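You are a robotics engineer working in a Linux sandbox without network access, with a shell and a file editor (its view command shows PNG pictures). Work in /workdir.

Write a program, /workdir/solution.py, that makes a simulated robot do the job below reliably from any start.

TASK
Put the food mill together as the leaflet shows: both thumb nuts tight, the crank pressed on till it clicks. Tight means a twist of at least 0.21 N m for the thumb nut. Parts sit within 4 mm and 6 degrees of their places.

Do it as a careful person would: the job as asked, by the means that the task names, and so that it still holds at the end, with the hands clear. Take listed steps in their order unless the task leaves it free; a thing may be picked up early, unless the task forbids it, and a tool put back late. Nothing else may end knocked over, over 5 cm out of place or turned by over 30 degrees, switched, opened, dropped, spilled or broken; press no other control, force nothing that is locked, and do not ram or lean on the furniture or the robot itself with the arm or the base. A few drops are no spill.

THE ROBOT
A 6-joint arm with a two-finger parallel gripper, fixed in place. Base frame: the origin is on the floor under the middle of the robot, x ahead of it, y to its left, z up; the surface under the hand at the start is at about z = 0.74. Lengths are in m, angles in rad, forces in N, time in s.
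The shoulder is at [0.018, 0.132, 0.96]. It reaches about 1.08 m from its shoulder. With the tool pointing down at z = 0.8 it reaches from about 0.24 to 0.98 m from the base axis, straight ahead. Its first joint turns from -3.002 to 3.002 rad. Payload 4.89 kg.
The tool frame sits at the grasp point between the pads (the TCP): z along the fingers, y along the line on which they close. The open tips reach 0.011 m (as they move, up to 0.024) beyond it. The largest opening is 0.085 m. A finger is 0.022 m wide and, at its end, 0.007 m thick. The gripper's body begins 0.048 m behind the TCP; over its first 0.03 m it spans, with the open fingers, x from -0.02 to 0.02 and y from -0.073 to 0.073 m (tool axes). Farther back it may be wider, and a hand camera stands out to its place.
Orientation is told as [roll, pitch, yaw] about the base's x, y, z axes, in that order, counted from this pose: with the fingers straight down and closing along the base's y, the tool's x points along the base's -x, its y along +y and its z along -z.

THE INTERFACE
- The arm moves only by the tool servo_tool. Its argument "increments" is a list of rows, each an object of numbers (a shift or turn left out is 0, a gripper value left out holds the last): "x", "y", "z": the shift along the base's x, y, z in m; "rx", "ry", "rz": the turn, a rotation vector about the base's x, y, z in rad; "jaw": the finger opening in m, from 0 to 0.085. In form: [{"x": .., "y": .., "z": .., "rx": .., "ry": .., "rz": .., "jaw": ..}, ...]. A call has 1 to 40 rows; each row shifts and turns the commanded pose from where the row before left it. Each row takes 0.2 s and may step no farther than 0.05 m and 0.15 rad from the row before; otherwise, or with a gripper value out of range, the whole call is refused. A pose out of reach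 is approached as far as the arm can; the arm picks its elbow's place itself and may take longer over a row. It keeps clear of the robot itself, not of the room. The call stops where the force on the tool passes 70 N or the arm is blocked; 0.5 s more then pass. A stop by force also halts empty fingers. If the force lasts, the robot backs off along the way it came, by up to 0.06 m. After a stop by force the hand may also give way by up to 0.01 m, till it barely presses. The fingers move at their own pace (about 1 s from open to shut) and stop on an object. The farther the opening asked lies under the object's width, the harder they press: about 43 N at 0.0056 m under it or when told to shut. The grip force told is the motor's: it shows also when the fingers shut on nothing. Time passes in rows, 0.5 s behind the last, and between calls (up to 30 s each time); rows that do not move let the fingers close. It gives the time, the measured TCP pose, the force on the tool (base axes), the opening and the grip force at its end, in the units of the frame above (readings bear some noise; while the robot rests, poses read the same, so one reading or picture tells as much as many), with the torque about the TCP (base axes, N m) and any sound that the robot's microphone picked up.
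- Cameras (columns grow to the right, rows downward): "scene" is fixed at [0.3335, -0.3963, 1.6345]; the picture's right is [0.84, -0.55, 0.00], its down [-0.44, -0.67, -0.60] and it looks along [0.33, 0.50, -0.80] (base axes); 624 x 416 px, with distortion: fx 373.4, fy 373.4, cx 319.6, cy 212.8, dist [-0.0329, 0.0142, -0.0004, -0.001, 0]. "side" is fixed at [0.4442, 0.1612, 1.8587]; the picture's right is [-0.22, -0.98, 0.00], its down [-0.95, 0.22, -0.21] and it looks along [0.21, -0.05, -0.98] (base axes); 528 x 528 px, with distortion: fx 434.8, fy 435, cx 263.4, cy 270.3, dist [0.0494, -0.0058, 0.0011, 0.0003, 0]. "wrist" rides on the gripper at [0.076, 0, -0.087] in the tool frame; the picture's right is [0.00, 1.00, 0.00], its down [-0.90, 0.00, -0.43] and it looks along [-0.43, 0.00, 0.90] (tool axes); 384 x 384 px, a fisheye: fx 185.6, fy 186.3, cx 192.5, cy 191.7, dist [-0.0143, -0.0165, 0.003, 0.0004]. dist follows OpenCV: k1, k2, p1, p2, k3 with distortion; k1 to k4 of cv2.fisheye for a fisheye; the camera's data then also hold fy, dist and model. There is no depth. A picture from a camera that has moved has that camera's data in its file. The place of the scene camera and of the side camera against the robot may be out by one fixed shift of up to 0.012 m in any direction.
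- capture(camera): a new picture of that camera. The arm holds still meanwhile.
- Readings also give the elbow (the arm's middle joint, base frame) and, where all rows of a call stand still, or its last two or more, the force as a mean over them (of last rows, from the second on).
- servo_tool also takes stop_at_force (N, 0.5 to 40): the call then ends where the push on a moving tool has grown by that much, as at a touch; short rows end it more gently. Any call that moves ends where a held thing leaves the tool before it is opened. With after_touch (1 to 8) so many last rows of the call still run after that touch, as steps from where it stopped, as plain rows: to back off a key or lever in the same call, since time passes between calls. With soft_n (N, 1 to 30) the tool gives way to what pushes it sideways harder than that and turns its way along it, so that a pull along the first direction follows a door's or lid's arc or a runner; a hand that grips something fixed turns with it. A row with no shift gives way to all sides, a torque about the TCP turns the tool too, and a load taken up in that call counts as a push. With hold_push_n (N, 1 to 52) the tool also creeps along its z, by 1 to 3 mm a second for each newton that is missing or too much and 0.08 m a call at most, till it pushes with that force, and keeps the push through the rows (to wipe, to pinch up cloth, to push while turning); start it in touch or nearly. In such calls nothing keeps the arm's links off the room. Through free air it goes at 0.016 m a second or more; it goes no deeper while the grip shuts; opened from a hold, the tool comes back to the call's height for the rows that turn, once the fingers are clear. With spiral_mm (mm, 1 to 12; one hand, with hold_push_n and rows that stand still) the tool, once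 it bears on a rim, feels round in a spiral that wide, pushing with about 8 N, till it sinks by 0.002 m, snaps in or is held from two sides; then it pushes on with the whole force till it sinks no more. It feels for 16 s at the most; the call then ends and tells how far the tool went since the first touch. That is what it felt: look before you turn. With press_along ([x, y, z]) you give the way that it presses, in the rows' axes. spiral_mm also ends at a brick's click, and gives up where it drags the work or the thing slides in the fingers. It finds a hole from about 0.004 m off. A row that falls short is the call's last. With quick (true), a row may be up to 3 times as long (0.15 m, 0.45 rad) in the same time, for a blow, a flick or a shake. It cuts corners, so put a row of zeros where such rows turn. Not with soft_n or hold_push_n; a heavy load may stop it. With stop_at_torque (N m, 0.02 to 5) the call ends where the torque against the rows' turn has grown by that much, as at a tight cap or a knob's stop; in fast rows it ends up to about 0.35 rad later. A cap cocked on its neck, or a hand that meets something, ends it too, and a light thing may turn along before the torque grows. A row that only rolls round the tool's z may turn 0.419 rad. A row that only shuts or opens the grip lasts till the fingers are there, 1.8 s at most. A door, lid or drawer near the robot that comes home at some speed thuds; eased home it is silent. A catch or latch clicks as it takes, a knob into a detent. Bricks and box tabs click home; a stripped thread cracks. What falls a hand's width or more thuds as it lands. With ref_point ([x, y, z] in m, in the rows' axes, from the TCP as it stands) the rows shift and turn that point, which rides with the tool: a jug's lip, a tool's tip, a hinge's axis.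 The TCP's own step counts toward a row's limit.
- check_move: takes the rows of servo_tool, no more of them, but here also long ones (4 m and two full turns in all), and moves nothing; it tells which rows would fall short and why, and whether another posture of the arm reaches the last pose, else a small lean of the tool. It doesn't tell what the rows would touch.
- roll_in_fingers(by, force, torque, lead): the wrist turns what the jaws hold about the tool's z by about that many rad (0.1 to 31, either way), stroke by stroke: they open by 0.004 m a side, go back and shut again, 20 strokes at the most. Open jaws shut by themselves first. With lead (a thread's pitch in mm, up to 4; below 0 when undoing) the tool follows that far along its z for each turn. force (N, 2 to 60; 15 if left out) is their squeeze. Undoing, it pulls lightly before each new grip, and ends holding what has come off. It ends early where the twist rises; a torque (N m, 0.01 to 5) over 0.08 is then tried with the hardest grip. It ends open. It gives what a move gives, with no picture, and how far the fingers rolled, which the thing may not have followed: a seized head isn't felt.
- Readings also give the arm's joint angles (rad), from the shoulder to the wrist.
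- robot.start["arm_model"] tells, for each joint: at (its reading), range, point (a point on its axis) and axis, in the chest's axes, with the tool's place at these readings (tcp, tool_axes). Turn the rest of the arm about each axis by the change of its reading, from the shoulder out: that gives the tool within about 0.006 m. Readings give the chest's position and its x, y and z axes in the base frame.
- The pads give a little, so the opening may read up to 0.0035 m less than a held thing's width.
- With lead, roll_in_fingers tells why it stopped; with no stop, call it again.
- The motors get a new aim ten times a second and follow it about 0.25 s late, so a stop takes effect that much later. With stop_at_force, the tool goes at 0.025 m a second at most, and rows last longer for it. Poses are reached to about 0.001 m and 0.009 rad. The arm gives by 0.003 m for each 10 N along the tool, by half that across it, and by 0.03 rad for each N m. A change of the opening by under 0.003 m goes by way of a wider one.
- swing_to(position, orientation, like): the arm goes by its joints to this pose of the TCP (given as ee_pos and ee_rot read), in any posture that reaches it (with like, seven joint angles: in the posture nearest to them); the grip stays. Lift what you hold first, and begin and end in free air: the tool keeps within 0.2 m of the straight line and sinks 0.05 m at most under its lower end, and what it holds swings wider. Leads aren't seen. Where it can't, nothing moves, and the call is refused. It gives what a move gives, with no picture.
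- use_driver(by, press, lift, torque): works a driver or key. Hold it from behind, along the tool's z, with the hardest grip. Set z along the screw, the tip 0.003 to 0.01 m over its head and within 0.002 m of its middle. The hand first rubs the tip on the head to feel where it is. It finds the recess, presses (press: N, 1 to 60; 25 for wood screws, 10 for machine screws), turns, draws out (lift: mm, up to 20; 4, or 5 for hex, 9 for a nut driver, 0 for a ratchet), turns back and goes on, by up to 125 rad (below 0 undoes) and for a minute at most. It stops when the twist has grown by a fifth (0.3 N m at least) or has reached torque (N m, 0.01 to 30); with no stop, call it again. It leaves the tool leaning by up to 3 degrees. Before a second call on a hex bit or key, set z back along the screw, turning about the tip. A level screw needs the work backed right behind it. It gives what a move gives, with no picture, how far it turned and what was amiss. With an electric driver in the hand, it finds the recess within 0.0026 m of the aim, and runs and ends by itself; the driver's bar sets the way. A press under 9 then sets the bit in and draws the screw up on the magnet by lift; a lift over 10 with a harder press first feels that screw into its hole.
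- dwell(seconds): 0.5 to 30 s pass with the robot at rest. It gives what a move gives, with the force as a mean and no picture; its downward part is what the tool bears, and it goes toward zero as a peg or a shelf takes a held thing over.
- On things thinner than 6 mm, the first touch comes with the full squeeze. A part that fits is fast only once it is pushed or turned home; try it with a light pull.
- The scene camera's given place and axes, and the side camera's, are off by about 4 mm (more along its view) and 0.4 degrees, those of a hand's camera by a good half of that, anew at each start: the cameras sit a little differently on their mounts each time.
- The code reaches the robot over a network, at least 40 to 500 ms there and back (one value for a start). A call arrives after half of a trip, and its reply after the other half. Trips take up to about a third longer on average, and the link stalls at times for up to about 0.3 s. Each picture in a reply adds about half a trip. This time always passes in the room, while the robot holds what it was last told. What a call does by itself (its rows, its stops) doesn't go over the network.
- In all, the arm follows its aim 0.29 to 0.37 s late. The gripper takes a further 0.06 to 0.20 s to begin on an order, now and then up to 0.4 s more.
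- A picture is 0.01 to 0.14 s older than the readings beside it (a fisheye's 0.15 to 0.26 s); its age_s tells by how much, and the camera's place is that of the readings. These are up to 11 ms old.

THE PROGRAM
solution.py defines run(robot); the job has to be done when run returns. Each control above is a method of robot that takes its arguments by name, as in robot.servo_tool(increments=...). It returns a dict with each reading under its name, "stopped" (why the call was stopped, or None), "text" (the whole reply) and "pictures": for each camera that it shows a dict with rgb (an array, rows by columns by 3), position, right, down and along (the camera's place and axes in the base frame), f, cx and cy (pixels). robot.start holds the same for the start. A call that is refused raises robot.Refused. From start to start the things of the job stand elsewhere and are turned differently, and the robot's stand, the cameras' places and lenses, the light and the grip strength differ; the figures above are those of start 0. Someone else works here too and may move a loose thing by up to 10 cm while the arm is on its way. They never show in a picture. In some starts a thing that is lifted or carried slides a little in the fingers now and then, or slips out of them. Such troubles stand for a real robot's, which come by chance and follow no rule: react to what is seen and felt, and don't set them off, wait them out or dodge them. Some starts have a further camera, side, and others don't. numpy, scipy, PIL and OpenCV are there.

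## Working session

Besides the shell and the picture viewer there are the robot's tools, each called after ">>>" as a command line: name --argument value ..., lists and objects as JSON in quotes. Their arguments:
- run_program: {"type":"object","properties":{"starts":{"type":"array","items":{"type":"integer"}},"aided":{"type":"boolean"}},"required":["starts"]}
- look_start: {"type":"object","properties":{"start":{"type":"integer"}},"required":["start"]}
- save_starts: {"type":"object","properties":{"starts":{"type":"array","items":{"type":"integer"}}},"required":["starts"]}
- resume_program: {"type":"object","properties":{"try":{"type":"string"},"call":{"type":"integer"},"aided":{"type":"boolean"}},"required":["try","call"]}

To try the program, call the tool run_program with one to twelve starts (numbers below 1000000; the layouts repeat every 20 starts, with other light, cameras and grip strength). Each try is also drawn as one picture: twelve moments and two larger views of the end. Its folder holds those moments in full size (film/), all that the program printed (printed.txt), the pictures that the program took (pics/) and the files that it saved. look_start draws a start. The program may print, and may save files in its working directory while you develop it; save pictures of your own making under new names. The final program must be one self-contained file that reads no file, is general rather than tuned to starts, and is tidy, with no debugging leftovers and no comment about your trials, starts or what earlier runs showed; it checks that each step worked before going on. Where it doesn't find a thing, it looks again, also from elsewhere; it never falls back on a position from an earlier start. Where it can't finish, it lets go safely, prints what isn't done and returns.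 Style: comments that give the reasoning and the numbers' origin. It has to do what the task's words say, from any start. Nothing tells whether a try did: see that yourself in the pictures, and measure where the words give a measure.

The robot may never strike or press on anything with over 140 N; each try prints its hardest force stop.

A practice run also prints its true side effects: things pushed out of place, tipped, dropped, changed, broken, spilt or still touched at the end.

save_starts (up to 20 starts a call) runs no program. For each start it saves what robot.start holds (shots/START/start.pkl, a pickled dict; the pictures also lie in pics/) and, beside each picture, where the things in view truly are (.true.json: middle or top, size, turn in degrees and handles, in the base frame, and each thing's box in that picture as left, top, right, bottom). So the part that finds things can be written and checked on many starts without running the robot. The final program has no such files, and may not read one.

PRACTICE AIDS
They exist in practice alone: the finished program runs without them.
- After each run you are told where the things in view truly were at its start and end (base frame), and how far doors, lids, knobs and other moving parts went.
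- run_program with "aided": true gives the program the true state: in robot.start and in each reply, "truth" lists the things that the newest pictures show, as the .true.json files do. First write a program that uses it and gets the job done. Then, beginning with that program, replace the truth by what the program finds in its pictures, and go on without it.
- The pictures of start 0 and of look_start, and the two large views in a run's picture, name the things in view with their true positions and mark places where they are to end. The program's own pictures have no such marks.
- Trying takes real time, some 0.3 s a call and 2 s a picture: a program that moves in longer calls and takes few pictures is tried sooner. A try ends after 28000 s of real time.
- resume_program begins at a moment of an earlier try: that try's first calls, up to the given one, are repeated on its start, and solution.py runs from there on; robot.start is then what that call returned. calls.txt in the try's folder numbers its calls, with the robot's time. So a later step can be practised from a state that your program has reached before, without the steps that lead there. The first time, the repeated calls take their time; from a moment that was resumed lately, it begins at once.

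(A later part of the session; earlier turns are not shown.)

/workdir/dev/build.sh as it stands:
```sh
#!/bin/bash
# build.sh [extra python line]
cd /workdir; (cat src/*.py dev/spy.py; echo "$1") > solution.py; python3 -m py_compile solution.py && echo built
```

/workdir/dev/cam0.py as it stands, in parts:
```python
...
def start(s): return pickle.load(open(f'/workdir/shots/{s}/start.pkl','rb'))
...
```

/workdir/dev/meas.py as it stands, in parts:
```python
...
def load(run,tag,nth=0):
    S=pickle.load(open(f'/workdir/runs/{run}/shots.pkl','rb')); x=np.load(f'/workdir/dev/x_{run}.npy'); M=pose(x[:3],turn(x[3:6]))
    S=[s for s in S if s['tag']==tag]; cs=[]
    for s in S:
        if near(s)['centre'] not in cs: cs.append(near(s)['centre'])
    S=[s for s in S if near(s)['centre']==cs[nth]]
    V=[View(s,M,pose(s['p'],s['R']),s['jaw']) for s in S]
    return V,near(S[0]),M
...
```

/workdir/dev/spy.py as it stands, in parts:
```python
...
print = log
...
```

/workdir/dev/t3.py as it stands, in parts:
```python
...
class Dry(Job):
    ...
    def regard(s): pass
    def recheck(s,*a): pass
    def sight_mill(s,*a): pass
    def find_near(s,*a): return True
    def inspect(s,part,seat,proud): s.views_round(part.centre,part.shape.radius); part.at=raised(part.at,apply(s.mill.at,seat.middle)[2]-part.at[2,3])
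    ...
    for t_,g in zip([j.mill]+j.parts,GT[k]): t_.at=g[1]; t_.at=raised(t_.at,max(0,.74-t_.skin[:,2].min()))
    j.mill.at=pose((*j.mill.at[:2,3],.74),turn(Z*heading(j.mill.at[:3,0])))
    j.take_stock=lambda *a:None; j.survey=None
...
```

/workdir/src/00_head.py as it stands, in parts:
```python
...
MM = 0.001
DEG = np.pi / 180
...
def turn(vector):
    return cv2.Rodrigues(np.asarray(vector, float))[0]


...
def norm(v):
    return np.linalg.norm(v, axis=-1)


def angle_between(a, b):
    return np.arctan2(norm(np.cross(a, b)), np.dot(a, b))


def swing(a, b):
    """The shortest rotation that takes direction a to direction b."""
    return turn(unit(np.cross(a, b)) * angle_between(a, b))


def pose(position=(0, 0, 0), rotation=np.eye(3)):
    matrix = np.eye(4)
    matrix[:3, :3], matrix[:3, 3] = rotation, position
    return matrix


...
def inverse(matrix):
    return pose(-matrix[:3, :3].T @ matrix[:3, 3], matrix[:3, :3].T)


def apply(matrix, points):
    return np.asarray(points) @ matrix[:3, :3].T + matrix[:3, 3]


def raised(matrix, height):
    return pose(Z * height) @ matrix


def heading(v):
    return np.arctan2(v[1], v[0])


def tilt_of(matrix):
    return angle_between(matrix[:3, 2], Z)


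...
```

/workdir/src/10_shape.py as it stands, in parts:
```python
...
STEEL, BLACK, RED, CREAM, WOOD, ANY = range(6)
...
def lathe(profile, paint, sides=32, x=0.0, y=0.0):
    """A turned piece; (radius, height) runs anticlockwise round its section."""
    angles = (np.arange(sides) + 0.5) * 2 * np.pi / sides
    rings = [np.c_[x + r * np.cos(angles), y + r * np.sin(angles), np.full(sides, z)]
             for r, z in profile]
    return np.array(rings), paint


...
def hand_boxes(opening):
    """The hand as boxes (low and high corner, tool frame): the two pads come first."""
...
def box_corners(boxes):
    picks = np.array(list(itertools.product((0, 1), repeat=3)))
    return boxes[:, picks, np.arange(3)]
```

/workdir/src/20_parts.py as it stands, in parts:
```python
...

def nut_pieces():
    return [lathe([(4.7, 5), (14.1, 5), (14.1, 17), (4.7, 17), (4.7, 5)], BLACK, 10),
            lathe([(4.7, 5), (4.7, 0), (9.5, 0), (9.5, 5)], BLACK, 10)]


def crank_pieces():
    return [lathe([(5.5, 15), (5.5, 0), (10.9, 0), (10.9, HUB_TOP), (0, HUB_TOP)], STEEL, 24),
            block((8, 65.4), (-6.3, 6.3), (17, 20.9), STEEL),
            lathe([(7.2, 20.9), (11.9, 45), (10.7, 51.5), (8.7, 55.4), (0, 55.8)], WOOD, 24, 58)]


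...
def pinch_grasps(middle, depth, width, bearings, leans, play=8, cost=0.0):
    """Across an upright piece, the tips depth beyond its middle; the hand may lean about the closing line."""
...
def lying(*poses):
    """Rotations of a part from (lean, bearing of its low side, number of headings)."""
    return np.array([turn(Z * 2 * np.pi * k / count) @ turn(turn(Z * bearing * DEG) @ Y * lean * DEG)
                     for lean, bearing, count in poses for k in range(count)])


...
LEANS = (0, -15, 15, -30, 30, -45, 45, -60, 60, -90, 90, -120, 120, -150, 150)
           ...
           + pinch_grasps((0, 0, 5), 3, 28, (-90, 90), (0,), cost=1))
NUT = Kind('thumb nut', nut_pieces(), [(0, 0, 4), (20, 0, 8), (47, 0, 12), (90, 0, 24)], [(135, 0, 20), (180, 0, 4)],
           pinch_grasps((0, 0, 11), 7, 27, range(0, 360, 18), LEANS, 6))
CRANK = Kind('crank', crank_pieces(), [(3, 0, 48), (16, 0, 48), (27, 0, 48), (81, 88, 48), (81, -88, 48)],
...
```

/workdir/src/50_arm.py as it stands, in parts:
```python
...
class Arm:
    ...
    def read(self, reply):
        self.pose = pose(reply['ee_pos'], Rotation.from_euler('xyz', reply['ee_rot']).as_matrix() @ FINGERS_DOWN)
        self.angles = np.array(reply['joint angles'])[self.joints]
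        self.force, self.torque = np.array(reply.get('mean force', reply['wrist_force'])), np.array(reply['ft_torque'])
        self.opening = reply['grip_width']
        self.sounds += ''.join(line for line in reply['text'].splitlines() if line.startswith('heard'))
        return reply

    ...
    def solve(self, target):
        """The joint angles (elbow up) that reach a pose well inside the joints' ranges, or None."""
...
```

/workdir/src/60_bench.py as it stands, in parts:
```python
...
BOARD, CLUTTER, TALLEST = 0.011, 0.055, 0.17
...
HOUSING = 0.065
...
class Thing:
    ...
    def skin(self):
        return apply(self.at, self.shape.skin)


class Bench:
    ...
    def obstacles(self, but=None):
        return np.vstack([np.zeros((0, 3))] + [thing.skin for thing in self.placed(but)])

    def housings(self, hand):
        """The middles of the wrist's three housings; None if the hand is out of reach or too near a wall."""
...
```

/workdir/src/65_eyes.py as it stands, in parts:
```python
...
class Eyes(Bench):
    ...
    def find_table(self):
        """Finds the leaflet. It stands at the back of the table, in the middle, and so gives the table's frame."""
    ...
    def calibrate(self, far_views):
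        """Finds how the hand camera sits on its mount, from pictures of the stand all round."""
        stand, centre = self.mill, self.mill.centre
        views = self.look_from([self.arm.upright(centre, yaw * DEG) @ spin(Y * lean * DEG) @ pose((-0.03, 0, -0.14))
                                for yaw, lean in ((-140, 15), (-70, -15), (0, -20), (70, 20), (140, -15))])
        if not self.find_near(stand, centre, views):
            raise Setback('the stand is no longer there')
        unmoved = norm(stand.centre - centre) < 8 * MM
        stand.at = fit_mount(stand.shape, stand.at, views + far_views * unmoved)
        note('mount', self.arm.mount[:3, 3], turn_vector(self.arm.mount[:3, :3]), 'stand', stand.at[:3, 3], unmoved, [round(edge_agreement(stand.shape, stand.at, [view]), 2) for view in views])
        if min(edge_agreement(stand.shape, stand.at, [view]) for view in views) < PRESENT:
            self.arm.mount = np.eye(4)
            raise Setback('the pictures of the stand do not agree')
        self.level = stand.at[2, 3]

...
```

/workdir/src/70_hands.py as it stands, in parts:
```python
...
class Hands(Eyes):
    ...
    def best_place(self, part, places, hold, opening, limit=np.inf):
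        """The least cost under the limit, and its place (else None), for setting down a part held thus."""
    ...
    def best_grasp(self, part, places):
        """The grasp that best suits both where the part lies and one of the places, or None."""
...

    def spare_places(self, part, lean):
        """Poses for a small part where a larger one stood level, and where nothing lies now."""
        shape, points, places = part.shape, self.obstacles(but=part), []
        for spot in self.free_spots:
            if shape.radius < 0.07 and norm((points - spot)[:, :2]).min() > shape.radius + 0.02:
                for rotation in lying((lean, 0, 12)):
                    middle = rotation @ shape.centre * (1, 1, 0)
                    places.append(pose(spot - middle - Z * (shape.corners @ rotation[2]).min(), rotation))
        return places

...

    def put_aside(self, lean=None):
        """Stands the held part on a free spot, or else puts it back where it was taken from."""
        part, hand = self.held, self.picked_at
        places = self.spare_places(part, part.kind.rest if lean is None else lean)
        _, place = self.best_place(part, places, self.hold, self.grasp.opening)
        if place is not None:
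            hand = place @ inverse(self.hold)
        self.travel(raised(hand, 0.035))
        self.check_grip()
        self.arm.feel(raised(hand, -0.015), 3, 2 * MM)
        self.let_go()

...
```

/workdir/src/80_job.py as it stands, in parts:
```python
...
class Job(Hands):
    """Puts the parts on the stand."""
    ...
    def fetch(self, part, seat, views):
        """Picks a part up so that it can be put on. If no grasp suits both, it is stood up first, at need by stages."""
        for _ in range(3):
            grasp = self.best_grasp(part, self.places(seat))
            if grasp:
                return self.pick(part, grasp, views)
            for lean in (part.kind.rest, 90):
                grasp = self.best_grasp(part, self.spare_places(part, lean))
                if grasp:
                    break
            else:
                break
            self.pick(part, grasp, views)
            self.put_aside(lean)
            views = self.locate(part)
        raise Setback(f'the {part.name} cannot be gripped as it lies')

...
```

View /workdir/v/a.png

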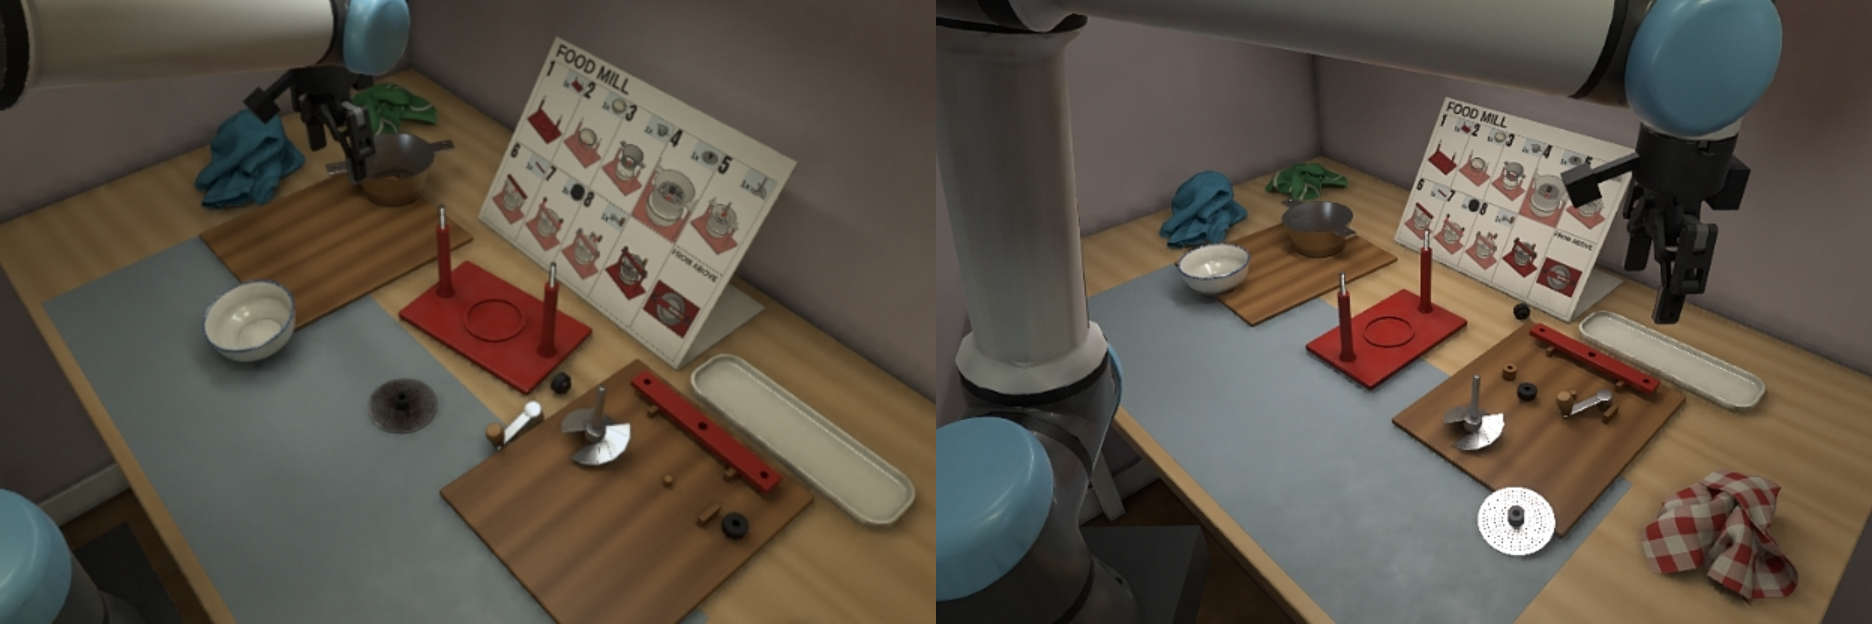

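```bash
cd /workdir; python3 - <<'EOF'
p='src/70_hands.py'; s=open(p).read()
a=s.index("    def spare_places"); b=s.index("    def recheck")
s=s[:a]+'''    def spare_places(self, part, upright):
        """Poses for a small part where a larger one stood level, and where nothing lies now.

        It stands upright, or lies with its top toward the robot, from where a leaning hand can stand it up.
        """
        shape, points, places = part.shape, self.obstacles(but=part), []
        axis = part.at[:3, 2]
        on_side = turn(-Z * heading(axis)) @ swing(axis, axis * (1, 1, 0)) @ part.at[:3, :3]
        for spot in self.free_spots:
            if shape.radius < 0.07 and norm((points - spot)[:, :2]).min() > shape.radius + 0.02:
                facing = [turn(Z * (heading(self.arm.base - spot) + off * DEG)) @ on_side for off in (-45, 0, 45)]
                for rotation in lying((part.kind.rest, 0, 12)) if upright else facing:
                    middle = rotation @ shape.centre * (1, 1, 0)
                    places.append(pose(spot - middle - Z * (shape.corners @ rotation[2]).min(), rotation))
        return places

'''+s[b:]
s=s.replace("def put_aside(self, lean=None):","def put_aside(self, upright=True):").replace('''        places = self.spare_places(part, part.kind.rest if lean is None else lean)
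        _, place = self.best_place(part, places, self.hold, self.grasp.opening)''','''        _, place = self.best_place(part, self.spare_places(part, upright), self.hold, self.grasp.opening)''').replace('"""Stands the held part on a free spot','"""Sets the held part on a free spot')
open(p,'w').write(s)
p='src/80_job.py'; s=open(p).read()
s=s.replace('''            for lean in (part.kind.rest, 90):
                grasp = self.best_grasp(part, self.spare_places(part, lean))''','''            for upright in (True, False):
                grasp = self.best_grasp(part, self.spare_places(part, upright))''').replace("self.put_aside(lean)","self.put_aside(upright)")
open(p,'w').write(s)
EOF
cd dev; export OMP_NUM_THREADS=1 OPENBLAS_NUM_THREADS=1; (python3 t3.py "[3]" &  python3 t3.py "[17]"; wait); cd ..; dev/build.sh
```

```text
17 [2.4 13] bowl; [2.8 17] hopper; [4.9 10] sieve disc; [1.8 0] rotor; [3.0 2] bridge bar; [inf None] [inf None] [9.7 7] [inf None] [inf None] [10.0 7] [inf None] [inf None] [10.0 7] Setback: the thumb nut cannot be gripped as it lies. [inf None] [inf None] [10.0 7] [inf None] [inf None] [10.0 7] [inf None] [inf None] [10.0 7] Setback: the thumb nut cannot be gripped as it lies. [inf None] [inf None] [10.0 7] [inf None] [inf None] [10.0 7] [inf None] [inf None] [10.0 7] Setback: the thumb nut cannot be gripped as it lies. [inf None] [inf None] [10.0 7] [inf None] [inf None] [10.0 7] [inf None] [i 4692 88
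3 [2.8 13] bowl; [2.8 18] hopper; [4.7 1] sieve disc; [1.8 0] rotor; [3.4 2] bridge bar; [inf None] [inf None] [12.0 13] [inf None] [inf None] [9.2 5] [inf None] [inf None] [8.9 5] Setback: the thumb nut cannot be gripped as it lies. [inf None] [inf None] [8.9 5] [inf None] [inf None] [8.9 5] [inf None] [inf None] [8.9 5] Setback: the thumb nut cannot be gripped as it lies. [inf None] [inf None] [8.9 5] [inf None] [inf None] [8.9 5] [inf None] [inf None] [8.9 5] Setback: the thumb nut cannot be gripped as it lies. [inf None] [inf None] [8.9 5] [inf None] [inf None] [8.9 5] [inf None] [inf None]  4675 90
built
```

```bash
cd /workdir; python3 - <<'EOF'
p='src/70_hands.py'; s=open(p).read()
s=s.replace('''                    middle = rotation @ shape.centre * (1, 1, 0)
                    places.append(pose(spot - middle - Z * (shape.corners @ rotation[2]).min(), rotation))''','''                    # A leaning finger may touch down up to 4 mm before the part does.
                    foot = rotation @ shape.centre * (1, 1, 0) + Z * ((shape.corners @ rotation[2]).min() - 4 * MM)
                    places.append(pose(spot - foot, rotation))''')
open(p,'w').write(s)
EOF
cd dev; export OMP_NUM_THREADS=1 OPENBLAS_NUM_THREADS=1; (python3 t3.py "[3]" &  python3 t3.py "[17]"; wait)
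```

```text
3 [2.8 13] bowl; [2.8 18] hopper; [4.7 1] sieve disc; [1.8 0] rotor; [3.4 2] bridge bar; [inf None] [inf None] [11.9 13] [12.5 32] thumb nut; [3.9 1] thumb nut; [3.9 16] crank; 1315 50
17 [2.4 13] bowl; [2.8 17] hopper; [4.9 10] sieve disc; [1.8 0] rotor; [3.0 2] bridge bar; [inf None] [inf None] [9.6 7] [inf None] [inf None] [9.0 7] [inf None] [inf None] [9.0 7] Setback: the thumb nut cannot be gripped as it lies. [inf None] [inf None] [9.0 7] [inf None] [inf None] [9.0 7] [inf None] [inf None] [9.0 7] Setback: the thumb nut cannot be gripped as it lies. [inf None] [inf None] [9.0 7] [inf None] [inf None] [9.0 7] [inf None] [inf None] [9.0 7] Setback: the thumb nut cannot be gripped as it lies. [inf None] [inf None] [9.0 7] [inf None] [inf None] [9.0 7] [inf None] [inf None] [ 4692 91
```

```bash
cd /workdir; python3 - <<'EOF'
p='src/20_parts.py'; s=open(p).read()
a=s.index("def nut_pieces"); b=s.index("def crank_pieces")
s=s[:a]+'''def nut_pieces():
    """Drawn round: its ten flats depart from that by under half a millimetre."""
    return [lathe([(4.6, 5), (13.8, 5), (13.8, 17), (4.6, 17), (4.6, 5)], BLACK),
            lathe([(4.6, 5), (4.6, 0), (9.3, 0), (9.3, 5)], BLACK)]


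'''+s[b:]
s=s.replace("[(0, 0, 4), (20, 0, 8), (47, 0, 12), (90, 0, 24)], [(135, 0, 20), (180, 0, 4)]","[(0, 0, 1), (20, 0, 11), (47, 0, 12), (90, 0, 24)], [(135, 0, 23), (180, 0, 1)]")
s=s.replace("pinch_grasps((0, 0, 11), 7, 27, range(0, 360, 18), LEANS, 6))","pinch_grasps((0, 0, 11), 7, 27, range(0, 360, 30), LEANS, 6))")
open(p,'w').write(s)
p='dev/t3.py'; s=open(p).read()
s=s.replace("    j.mill.at=pose(","    for t_ in j.parts[5:7]: t_.at=pose(t_.at[:3,3],turn(Z*heading(t_.at[:3,2]))@turn(Y*tilt_of(t_.at)))\n    j.mill.at=pose(")
open(p,'w').write(s)
EOF
cd dev; export OMP_NUM_THREADS=1 OPENBLAS_NUM_THREADS=1; (python3 t3.py "[3]" &  python3 t3.py "[17]"; wait); ./build.sh
```

```text
17 [2.4 13] bowl; [2.8 17] hopper; [4.9 10] sieve disc; [1.8 0] rotor; [3.0 2] bridge bar; [inf None] [inf None] [9.2 1] [inf None] [inf None] [8.6 0] [inf None] [inf None] [8.6 0] Setback: the thumb nut cannot be gripped as it lies. [inf None] [inf None] [8.6 0] [inf None] [inf None] [8.6 0] [inf None] [inf None] [8.6 0] Setback: the thumb nut cannot be gripped as it lies. [inf None] [inf None] [8.6 0] [inf None] [inf None] [8.6 0] [inf None] [inf None] [8.6 0] Setback: the thumb nut cannot be gripped as it lies. [inf None] [inf None] [8.6 0] [inf None] [inf None] [8.6 0] [inf None] [inf None] [ 4693 83
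3 [2.8 13] bowl; [2.8 18] hopper; [4.7 1] sieve disc; [1.8 0] rotor; [3.4 2] bridge bar; [inf None] [inf None] [12.6 31] [inf None] [inf None] [10.8 0] [inf None] [inf None] [8.5 0] Setback: the thumb nut cannot be gripped as it lies. [inf None] [inf None] [8.5 0] [inf None] [inf None] [8.5 0] [inf None] [inf None] [8.5 0] Setback: the thumb nut cannot be gripped as it lies. [inf None] [inf None] [8.5 0] [inf None] [inf None] [8.5 0] [inf None] [inf None] [8.5 0] Setback: the thumb nut cannot be gripped as it lies. [inf None] [inf None] [8.5 0] [inf None] [inf None] [8.5 0] [inf None] [inf None] 4663 86
built
```

```bash
cd /workdir/dev; export OMP_NUM_THREADS=1 OPENBLAS_NUM_THREADS=1; cat > t5.py <<'EOF'
from env import *
import env, cam0
GT=pickle.load(open('gt.pkl','rb'))
class Fake:
    class Refused(Exception): pass
    def __init__(s,k): s.start=cam0.start(k)
env.note=lambda *a:None
def terms(j,hand,g,pts):
        wrist=j.housings(hand)
        if wrist is None: return 'noik'
        boxes, local = hand_boxes(g.opening), apply(inverse(hand), pts)
        local = local[norm(local + Z * 0.13) < 0.2]
        heights = apply(hand, box_corners(boxes))[..., 2] - j.level
        T=np.array([heights.min(), heights[4:].min() - BOARD,np.maximum(boxes[:, :1] - local, local - boxes[:, 1:]).max(-1).min(initial=1),wrist[:, 2].min() - j.level - CLUTTER - HOUSING,norm(pts - wrist[:, None]).min(initial=1) - HOUSING])
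        return (T*1e3).round(0).tolist()
k=17
j=Job(Fake(k)); j.find_table()
for t_,g in zip([j.mill]+j.parts,GT[k]): t_.at=g[1]; t_.at=raised(t_.at,max(0,.74-t_.skin[:,2].min()))
spots=[p.at[:3,3] for p in j.parts[:3]]
for p in j.parts[:5]: p.at=None
part=j.parts[5]; part.at=pose(part.at[:3,3],turn(Z*heading(part.at[:3,2]))@turn(Y*tilt_of(part.at)))
for sp in spots:
  j.free_spots=[sp]
  for pl in j.spare_places(part,False):
    part.at=raised(pl,-.004); pts=j.obstacles(); print('spot',sp,norm(sp[:2]-j.arm.base[:2]),pl[:3,2])
    for n,g in enumerate(NUT.grasps):
        hand=part.at@g.hand; lean=angle_between(hand[:3,2],-Z)/DEG
        if lean<65 and abs(LEANS[n%15])<=60 and abs(hand[2,1])<.1: print('   ',n,LEANS[n%15],round(lean),'camera up' if hand[2,0]>0 else 'camera down',terms(j,hand,g,pts), j.arm.solve(hand))
EOF
python3 t5.py
```

```text
spot [0.05 0.69 0.75] 0.6919516947576078 [-0.7  -0.72 -0.  ]
    48 -30 60 camera up [13.0, 12.0, 6.0, -41.0, 150.0] [ 1.64  0.99  1.85  3.7   2.27 -2.63]
    50 -45 45 camera up [14.0, 24.0, 6.0, 31.0, 164.0] [ 1.58  0.83  1.88  3.33  2.09 -2.53]
    52 -60 30 camera up [16.0, 34.0, 6.0, 91.0, 154.0] [ 1.52  0.72  1.83  2.97  1.91 -2.49]
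    139 30 60 camera down [-13.0, -24.0, 6.0, -41.0, 150.0] [1.64 0.99 1.85 3.7  2.27 0.51]
    141 45 45 camera down [14.0, 12.0, 6.0, 31.0, 164.0] [1.58 0.83 1.88 3.33 2.09 0.61]
    143 60 30 camera down [16.0, 34.0, 6.0, 91.0, 154.0] [1.52 0.72 1.83 2.97 1.91 0.65]
spot [0.05 0.69 0.75] 0.6919516947576078 [ 0.01 -1.   -0.  ]
    48 -30 60 camera up [13.0, 12.0, 6.0, -51.0, 84.0] [1.29 0.97 2.07 4.07 1.32 2.99]
    50 -45 45 camera up [14.0, 24.0, 6.0, 20.0, 82.0] [1.31 0.8  2.06 3.63 1.38 2.95]
    52 -60 30 camera up [16.0, 34.0, 6.0, 82.0, 79.0] [1.34 0.69 1.96 3.16 1.45 2.93]
    139 30 60 camera down [-13.0, -24.0, 6.0, -51.0, 84.0] [ 1.29  0.97  2.07  4.07  1.32 -0.15]
    141 45 45 camera down [14.0, 12.0, 6.0, 20.0, 82.0] [ 1.31  0.8   2.06  3.63  1.38 -0.19]
    143 60 30 camera down [16.0, 34.0, 6.0, 82.0, 79.0] [ 1.34  0.69  1.96  3.16  1.45 -0.21]
spot [0.05 0.69 0.75] 0.6919516947576078 [ 0.72 -0.7  -0.  ]
    48 -30 60 camera up [13.0, 12.0, 6.0, -4.0, 14.0] [1.04 0.88 1.96 3.23 0.57 2.03]
    50 -45 45 camera up [14.0, 24.0, 6.0, 60.0, 1.0] [1.11 0.75 1.93 2.98 0.83 2.  ]
    52 -60 30 camera up [16.0, 34.0, 6.0, 109.0, 24.0] [1.2  0.68 1.85 2.75 1.09 2.03]
    139 30 60 camera down [-13.0, -24.0, 6.0, -4.0, 14.0] [ 1.04  0.88  1.96  3.23  0.57 -1.11]
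    141 45 45 camera down [14.0, 12.0, 6.0, 60.0, 1.0] [ 1.11  0.75  1.93  2.98  0.83 -1.14]
    143 60 30 camera down [16.0, 34.0, 6.0, 109.0, 24.0] [ 1.2   0.68  1.85  2.75  1.09 -1.11]
spot [0.22 0.84 0.75] 0.8529599877713613 [-0.83 -0.56 -0.  ]
    48 -30 60 camera up [13.0, 12.0, 6.0, -42.0, 89.0] [ 1.42  1.16  1.31  3.34  2.26 -2.64]
    50 -45 45 camera up [14.0, 24.0, 6.0, 31.0, 118.0] [ 1.38  1.04  1.34  2.99  2.09 -2.53]
    52 -60 30 camera up [16.0, 34.0, 6.0, 92.0, 126.0] [ 1.33  0.98  1.26  2.65  1.91 -2.48]
    139 30 60 camera down [-14.0, -25.0, 6.0, -42.0, 89.0] [1.42 1.16 1.31 3.34 2.26 0.5 ]
    141 45 45 camera down [14.0, 12.0, 6.0, 31.0, 118.0] [1.38 1.04 1.34 2.99 2.09 0.61]
    143 60 30 camera down [16.0, 34.0, 6.0, 92.0, 126.0] [1.33 0.98 1.26 2.65 1.91 0.66]
spot [0.22 0.84 0.75] 0.8529599877713613 [-0.19 -0.98 -0.  ]
    48 -30 60 camera up noik None
    50 -45 45 camera up noik None
    52 -60 30 camera up [16.0, 34.0, 6.0, 81.0, 43.0] [1.19 0.92 1.42 2.86 1.48 2.98]
    139 30 60 camera down [-14.0, -25.0, 6.0, -52.0, -27.0] [ 1.16  1.09  1.57  3.7   1.38 -0.11]
    141 45 45 camera down [14.0, 12.0, 6.0, 19.0, -5.0] [ 1.18  0.98  1.55  3.3   1.43 -0.14]
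    143 60 30 camera down [16.0, 34.0, 6.0, 81.0, 43.0] [ 1.19  0.92  1.42  2.86  1.48 -0.16]
spot [0.22 0.84 0.75] 0.8529599877713613 [ 0.56 -0.83 -0.  ]
    48 -30 60 camera up [13.0, 12.0, 2.0, -18.0, 15.0] [0.96 1.09 1.41 3.05 0.63 2.22]
    50 -45 45 camera up [14.0, 24.0, 6.0, 51.0, 8.0] [1.01 0.99 1.39 2.76 0.87 2.13]
    52 -60 30 camera up [16.0, 34.0, 6.0, 105.0, 19.0] [1.08 0.95 1.28 2.5  1.11 2.12]
    139 30 60 camera down [-14.0, -25.0, 2.0, -18.0, 15.0] [ 0.96  1.09  1.41  3.05  0.63 -0.92]
    141 45 45 camera down [14.0, 12.0, 6.0, 51.0, 8.0] [ 1.01  0.99  1.39  2.76  0.87 -1.01]
    143 60 30 camera down [16.0, 34.0, 6.0, 105.0, 19.0] [ 1.08  0.95  1.28  2.5   1.11 -1.02]
spot [0.51 0.17 0.75] 0.481555628810701 [-0.91  0.42 -0.  ]
    48 -30 60 camera up [11.0, 11.0, 6.0, -41.0, 136.0] [ 0.44  0.96  2.39  4.2   2.3  -2.6 ]
    50 -45 45 camera up [13.0, 23.0, 6.0, 30.0, 167.0] [ 0.35  0.71  2.46  3.79  2.09 -2.53]
    52 -60 30 camera up [15.0, 33.0, 6.0, 89.0, 183.0] [ 0.25  0.5   2.44  3.36  1.89 -2.53]
    139 30 60 camera down [-15.0, -26.0, 6.0, -41.0, 136.0] [0.44 0.96 2.39 4.2  2.3  0.54]
    141 45 45 camera down [13.0, 11.0, 6.0, 30.0, 167.0] [0.35 0.71 2.46 3.79 2.09 0.61]
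    143 60 30 camera down [15.0, 33.0, 6.0, 89.0, 183.0] [0.25 0.5  2.44 3.36 1.89 0.61]
spot [0.51 0.17 0.75] 0.481555628810701 [-0.94 -0.35 -0.  ]
    48 -30 60 camera up noik None
    50 -45 45 camera up [13.0, 23.0, 6.0, 21.0, 184.0] [-0.12  0.8   2.65  4.18  1.24  2.79]
    52 -60 30 camera up [15.0, 33.0, 6.0, 83.0, 183.0] [-0.04  0.5   2.57  3.55  1.38  2.79]
    139 30 60 camera down noik None
    141 45 45 camera down [13.0, 11.0, 6.0, 21.0, 184.0] [-0.12  0.8   2.65  4.18  1.24 -0.35]
    143 60 30 camera down [15.0, 33.0, 6.0, 83.0, 183.0] [-0.04  0.5   2.57  3.55  1.38 -0.35]
spot [0.51 0.17 0.75] 0.481555628810701 [-0.42 -0.91 -0.  ]
    48 -30 60 camera up [11.0, 11.0, 6.0, 33.0, 186.0] [-0.5   0.66  2.55  3.09  0.53  1.43]
    50 -45 45 camera up [13.0, 23.0, 6.0, 83.0, 184.0] [-0.38  0.5   2.53  3.08  0.79  1.65]
    52 -60 30 camera up [15.0, 33.0, 6.0, 118.0, 183.0] [-0.23  0.39  2.46  2.96  1.06  1.8 ]
    139 30 60 camera down [-15.0, -26.0, 6.0, 33.0, 186.0] [-0.5   0.66  2.55  3.09  0.53 -1.71]
    141 45 45 camera down [13.0, 11.0, 6.0, 83.0, 184.0] [-0.38  0.5   2.53  3.08  0.79 -1.5 ]
    143 60 30 camera down [15.0, 33.0, 6.0, 118.0, 183.0] [-0.23  0.39  2.46  2.96  1.06 -1.34]
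```

```bash
cd /workdir/dev; export OMP_NUM_THREADS=1 OPENBLAS_NUM_THREADS=1; python3 - <<'EOF'
p='t3.py'; s=open(p).read()
s=s.replace("def find_near(s,*a): return True","def find_near(s,t,*a):\n        if t.skin[:,2].min()<.7395: t.at=raised(t.at,.011)\n        return True")
open(p,'w').write(s)
EOF
(python3 t3.py "[3]" &  python3 t3.py "[17]"; wait); ./build.sh
```

```text
17 [2.4 13] bowl; [2.8 17] hopper; [4.9 10] sieve disc; [1.8 0] rotor; [3.0 2] bridge bar; [inf None] [inf None] [9.2 1] [10.7 30] thumb nut; [3.9 1] thumb nut; [2.9 16] crank; 1253 48
3 [2.8 13] bowl; [2.8 18] hopper; [4.7 1] sieve disc; [1.8 0] rotor; [3.4 2] bridge bar; [inf None] [inf None] [12.6 31] [8.8 60] thumb nut; [4.0 1] thumb nut; [3.9 16] crank; 1274 52
built
```

>>> run_program --starts '[42,47,45,49]'

```text
start 42: the program ran to its end; ended at 82 s after 26 calls; force stops 0; side effects: none; picture: runs/020_start42/film.png
truly, at the start (base frame, m): mill stand middle [0.565, -0.102, 0.823], turned 46.0 degrees; pulp bowl middle [0.598, 0.226, 0.776], turned 38.0 degrees; mill hopper middle [0.811, 0.232, 0.782], turned 4.0 degrees; sieve disc middle [0.538, -0.306, 0.756], turned -93.0 degrees; mill rotor middle [0.839, -0.155, 0.789], turned 114.0 degrees; bridge bar middle [0.85, -0.41, 0.769], turned -90.0 degrees; thumb nut middle [0.744, -0.214, 0.748], turned 141.0 degrees; thumb nut middle [0.674, -0.301, 0.758], turned -92.0 degrees; mill crank middle [0.55, -0.442, 0.767], turned 165.0 degrees
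truly, at the end (base frame, m): mill stand middle [0.565, -0.102, 0.823], turned 46.0 degrees; pulp bowl middle [0.598, 0.226, 0.776], turned 38.0 degrees; mill hopper middle [0.811, 0.232, 0.782], turned 4.0 degrees; sieve disc middle [0.538, -0.306, 0.756], turned -93.0 degrees; mill rotor middle [0.839, -0.155, 0.789], turned 114.0 degrees; bridge bar middle [0.85, -0.41, 0.769], turned -90.0 degrees; thumb nut middle [0.744, -0.214, 0.748], turned 141.0 degrees; thumb nut middle [0.674, -0.301, 0.758], turned -92.0 degrees; mill crank middle [0.55, -0.442, 0.767], turned 165.0 degrees; bowl board middle [0.695, 0.195, 0.745], turned -92.0 degrees; mill parts board middle [0.725, -0.41, 0.754], turned -90.0 degrees
EXC TypeError: can't multiply sequence by non-int of type 'numpy.bool'

start 47: the program ran to its end; ended at 74 s after 26 calls; force stops 0; side effects: none; picture: runs/020_start47/film.png
truly, at the start (base frame, m): mill stand middle [0.676, 0.151, 0.823], turned 11.0 degrees; pulp bowl middle [0.448, 0.382, 0.774], turned -106.0 degrees; mill hopper middle [0.717, 0.497, 0.782], turned 5.0 degrees; sieve disc middle [0.431, -0.008, 0.755], turned 174.0 degrees; mill rotor middle [0.561, -0.144, 0.799], turned 40.0 degrees; bridge bar middle [0.75, -0.16, 0.769], turned -90.0 degrees; thumb nut middle [0.581, -0.257, 0.758], turned 90.0 degrees; thumb nut middle [0.487, -0.315, 0.748], turned -29.0 degrees; mill crank middle [0.872, -0.132, 0.77], turned -161.0 degrees; bowl board middle [0.624, 0.451, 0.745], turned -90.0 degrees
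truly, at the end (base frame, m): mill stand middle [0.676, 0.151, 0.823], turned 11.0 degrees; pulp bowl middle [0.448, 0.382, 0.774], turned -106.0 degrees; mill hopper middle [0.717, 0.497, 0.782], turned 5.0 degrees; sieve disc middle [0.431, -0.008, 0.755], turned 174.0 degrees; mill rotor middle [0.561, -0.144, 0.799], turned 40.0 degrees; bridge bar middle [0.75, -0.16, 0.769], turned -90.0 degrees; thumb nut middle [0.581, -0.257, 0.758], turned 90.0 degrees; thumb nut middle [0.487, -0.315, 0.748], turned -29.0 degrees; mill crank middle [0.872, -0.132, 0.77], turned -161.0 degrees; food mill leaflet middle [0.92, 0.145, 0.873], turned -90.0 degrees; mill parts board middle [0.625, -0.16, 0.754], turned -90.0 degrees; bowl board middle [0.624, 0.451, 0.745], turned -90.0 degrees
EXC TypeError: can't multiply sequence by non-int of type 'numpy.bool'

start 45: the program ran to its end; ended at 69 s after 26 calls; force stops 0; side effects: none; picture: runs/020_start45/film.png
truly, at the start (base frame, m): mill stand middle [0.711, 0.032, 0.823], turned -93.0 degrees; pulp bowl middle [0.531, 0.304, 0.772], turned -106.0 degrees; mill hopper middle [0.746, 0.32, 0.782], turned 1.0 degrees; sieve disc middle [0.575, -0.322, 0.759], turned -53.0 degrees; mill rotor middle [0.557, -0.016, 0.789], turned 100.0 degrees; bridge bar middle [0.85, -0.26, 0.769], turned -90.0 degrees; thumb nut middle [0.734, -0.397, 0.758], turned -50.0 degrees; thumb nut middle [0.542, -0.111, 0.748], turned -112.0 degrees; mill crank middle [0.864, -0.049, 0.762], turned -34.0 degrees; checked tea towel middle [0.68, -0.528, 0.766], its own corners [[0.692, -0.46, 0.741], [0.585, -0.494, 0.741], [0.62, -0.588, 0.741], [0.705, -0.48, 0.778]], 21% lying open; mill parts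 board middle [0.725, -0.26, 0.754], turned -90.0 degrees
truly, at the end (base frame, m): mill stand middle [0.711, 0.032, 0.823], turned -93.0 degrees; pulp bowl middle [0.531, 0.304, 0.772], turned -106.0 degrees; mill hopper middle [0.746, 0.32, 0.782], turned 1.0 degrees; sieve disc middle [0.575, -0.322, 0.759], turned -53.0 degrees; mill rotor middle [0.557, -0.016, 0.789], turned 100.0 degrees; bridge bar middle [0.85, -0.26, 0.769], turned -90.0 degrees; thumb nut middle [0.734, -0.397, 0.758], turned -50.0 degrees; thumb nut middle [0.542, -0.111, 0.748], turned -112.0 degrees; mill crank middle [0.864, -0.049, 0.762], turned -34.0 degrees; food mill leaflet middle [1.02, 0.045, 0.873], turned -90.0 degrees; mill parts board middle [0.725, -0.26, 0.754], turned -90.0 degrees; bowl board middle [0.719, 0.36, 0.745], turned -89.0 degrees
EXC TypeError: can't multiply sequence by non-int of type 'numpy.bool'

start 49: the program ran to its end; ended at 83 s after 26 calls; force stops 0; side effects: none; picture: runs/020_start49/film.png
truly, at the start (base frame, m): mill stand middle [0.632, 0.141, 0.823], turned 94.0 degrees; pulp bowl middle [0.522, 0.42, 0.773], turned 157.0 degrees; mill hopper middle [0.752, 0.483, 0.782], turned -135.0 degrees; sieve disc middle [0.596, -0.101, 0.759], turned 74.0 degrees; mill rotor middle [0.57, -0.228, 0.799], turned 92.0 degrees; bridge bar middle [0.85, -0.16, 0.769], turned -90.0 degrees; thumb nut middle [0.716, -0.025, 0.758], turned 158.0 degrees; thumb nut middle [0.782, -0.064, 0.758], turned 146.0 degrees; mill crank middle [0.813, 0.155, 0.762], turned 58.0 degrees
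truly, at the end (base frame, m): mill stand middle [0.632, 0.141, 0.823], turned 94.0 degrees; pulp bowl middle [0.522, 0.42, 0.773], turned 157.0 degrees; mill hopper middle [0.752, 0.483, 0.782], turned -135.0 degrees; sieve disc middle [0.596, -0.101, 0.759], turned 74.0 degrees; mill rotor middle [0.57, -0.228, 0.799], turned 92.0 degrees; bridge bar middle [0.85, -0.16, 0.769], turned -90.0 degrees; thumb nut middle [0.716, -0.025, 0.758], turned 158.0 degrees; thumb nut middle [0.782, -0.064, 0.758], turned 146.0 degrees; mill crank middle [0.813, 0.155, 0.762], turned 58.0 degrees; mill parts board middle [0.725, -0.16, 0.754], turned -90.0 degrees; bowl board middle [0.701, 0.455, 0.745], turned -86.0 degrees; food mill leaflet middle [1.02, 0.145, 0.873], turned -90.0 degrees
EXC TypeError: can't multiply sequence by non-int of type 'numpy.bool'
```

```bash
cd /workdir; python3 - <<'EOF'
p='src/65_eyes.py'; s=open(p).read()
s=s.replace("views + far_views * unmoved)","views + far_views if unmoved else views)")
open(p,'w').write(s)
EOF
dev/build.sh; grep -v '^#' runs/020_start42/log.txt | head -30
```

```text
built
stand 0.6955816541182855 [ 0.5632 -0.1043  0.7373]
bowl 0.7152203372461087 [0.5976 0.2221 0.7459]
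hopper 0.7196568667115412 [0.8104 0.23   0.7443]
sieve disc 0.861321906864025 [ 0.5374 -0.3078  0.7445]
rotor 0.6363071725131061 [ 0.8371 -0.1562  0.735 ]
bridge bar 0.7358822512192019 [ 0.8484 -0.4121  0.7587]
thumb nut 0.6936047579587022 [ 0.6721 -0.3037  0.7469]
thumb nut 0.6634015934931075 [ 0.7415 -0.216   0.736 ]
crank 0.5280439068317168 [ 0.5853 -0.4535  0.7513]
  near stand [(0.57, [0.5644, -0.1023, 0.732], 0), (0.57, [0.5643, -0.1026, 0.732], 0)]
Traceback (most recent call last):
  File "solution.py", line 1676, in run
    try: _run(SPY)
         ~~~~^^^^^
  File "solution.py", line 1640, in run
    job.assemble()
    ~~~~~~~~~~~~^^
  File "solution.py", line 1611, in assemble
    self.persist(lambda attempt: self.take_stock(0.03 * attempt), 3)
    ~~~~~~~~~~~~^^^^^^^^^^^^^^^^^^^^^^^^^^^^^^^^^^^^^^^^^^^^^^^^^^^^
  File "solution.py", line 1604, in persist
    return step(attempt)
  File "solution.py", line 1611, in <lambda>
    self.persist(lambda attempt: self.take_stock(0.03 * attempt), 3)
                                 ~~~~~~~~~~~~~~~^^^^^^^^^^^^^^^^
  File "solution.py", line 1110, in take_stock
    self.calibrate(views)
    ~~~~~~~~~~~~~~^^^^^^^
  File "solution.py", line 1120, in calibrate
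    stand.at = fit_mount(stand.shape, stand.at, views + far_views * unmoved)
```

>>> run_program --starts '[42,47]'

```text
start 42: the program ran to its end; ended at 1038 s after 326 calls; force stops 0; side effects: none; picture: runs/021_start42/film.png
truly, at the start (base frame, m): mill stand middle [0.565, -0.102, 0.823], turned 46.0 degrees; pulp bowl middle [0.598, 0.226, 0.776], turned 38.0 degrees; mill hopper middle [0.811, 0.232, 0.782], turned 4.0 degrees; sieve disc middle [0.538, -0.306, 0.756], turned -93.0 degrees; mill rotor middle [0.839, -0.155, 0.789], turned 114.0 degrees; bridge bar middle [0.85, -0.41, 0.769], turned -90.0 degrees; thumb nut middle [0.744, -0.214, 0.748], turned 141.0 degrees; thumb nut middle [0.674, -0.301, 0.758], turned -92.0 degrees; mill crank middle [0.55, -0.442, 0.767], turned 165.0 degrees
truly, at the end (base frame, m): mill stand middle [0.564, -0.102, 0.823], turned 46.0 degrees; pulp bowl middle [0.565, -0.101, 0.78], turned 52.0 degrees; mill hopper middle [0.563, -0.102, 0.842], turned 46.0 degrees; sieve disc middle [0.564, -0.102, 0.823], turned -70.0 degrees; mill rotor middle [0.564, -0.103, 0.869], turned 106.0 degrees; bridge bar middle [0.564, -0.102, 0.88], turned 46.0 degrees; thumb nut middle [0.502, -0.166, 0.893], turned 116.0 degrees; thumb nut middle [0.627, -0.037, 0.893], turned -79.0 degrees; mill crank middle [0.543, -0.124, 0.932], turned -134.0 degrees

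start 47: the program ran to its end; ended at 1053 s after 371 calls; force stops 0; side effects: none; picture: runs/021_start47/film.png
truly, at the start (base frame, m): mill stand middle [0.676, 0.151, 0.823], turned 11.0 degrees; pulp bowl middle [0.448, 0.382, 0.774], turned -106.0 degrees; mill hopper middle [0.717, 0.497, 0.782], turned 5.0 degrees; sieve disc middle [0.431, -0.008, 0.755], turned 174.0 degrees; mill rotor middle [0.561, -0.144, 0.799], turned 40.0 degrees; bridge bar middle [0.75, -0.16, 0.769], turned -90.0 degrees; thumb nut middle [0.581, -0.257, 0.758], turned 90.0 degrees; thumb nut middle [0.487, -0.315, 0.748], turned -29.0 degrees; mill crank middle [0.872, -0.132, 0.77], turned -161.0 degrees; bowl board middle [0.624, 0.451, 0.745], turned -90.0 degrees
truly, at the end (base frame, m): mill stand middle [0.676, 0.151, 0.823], turned 11.0 degrees; pulp bowl middle [0.677, 0.151, 0.78], turned -123.0 degrees; mill hopper middle [0.678, 0.151, 0.842], turned 11.0 degrees; sieve disc middle [0.676, 0.151, 0.823], turned -156.0 degrees; mill rotor middle [0.676, 0.151, 0.869], turned 69.0 degrees; bridge bar middle [0.677, 0.152, 0.88], turned 11.0 degrees; thumb nut middle [0.588, 0.134, 0.893], turned 136.0 degrees; thumb nut middle [0.765, 0.168, 0.893], turned -84.0 degrees; mill crank middle [0.647, 0.146, 0.932], turned -169.0 degrees
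```

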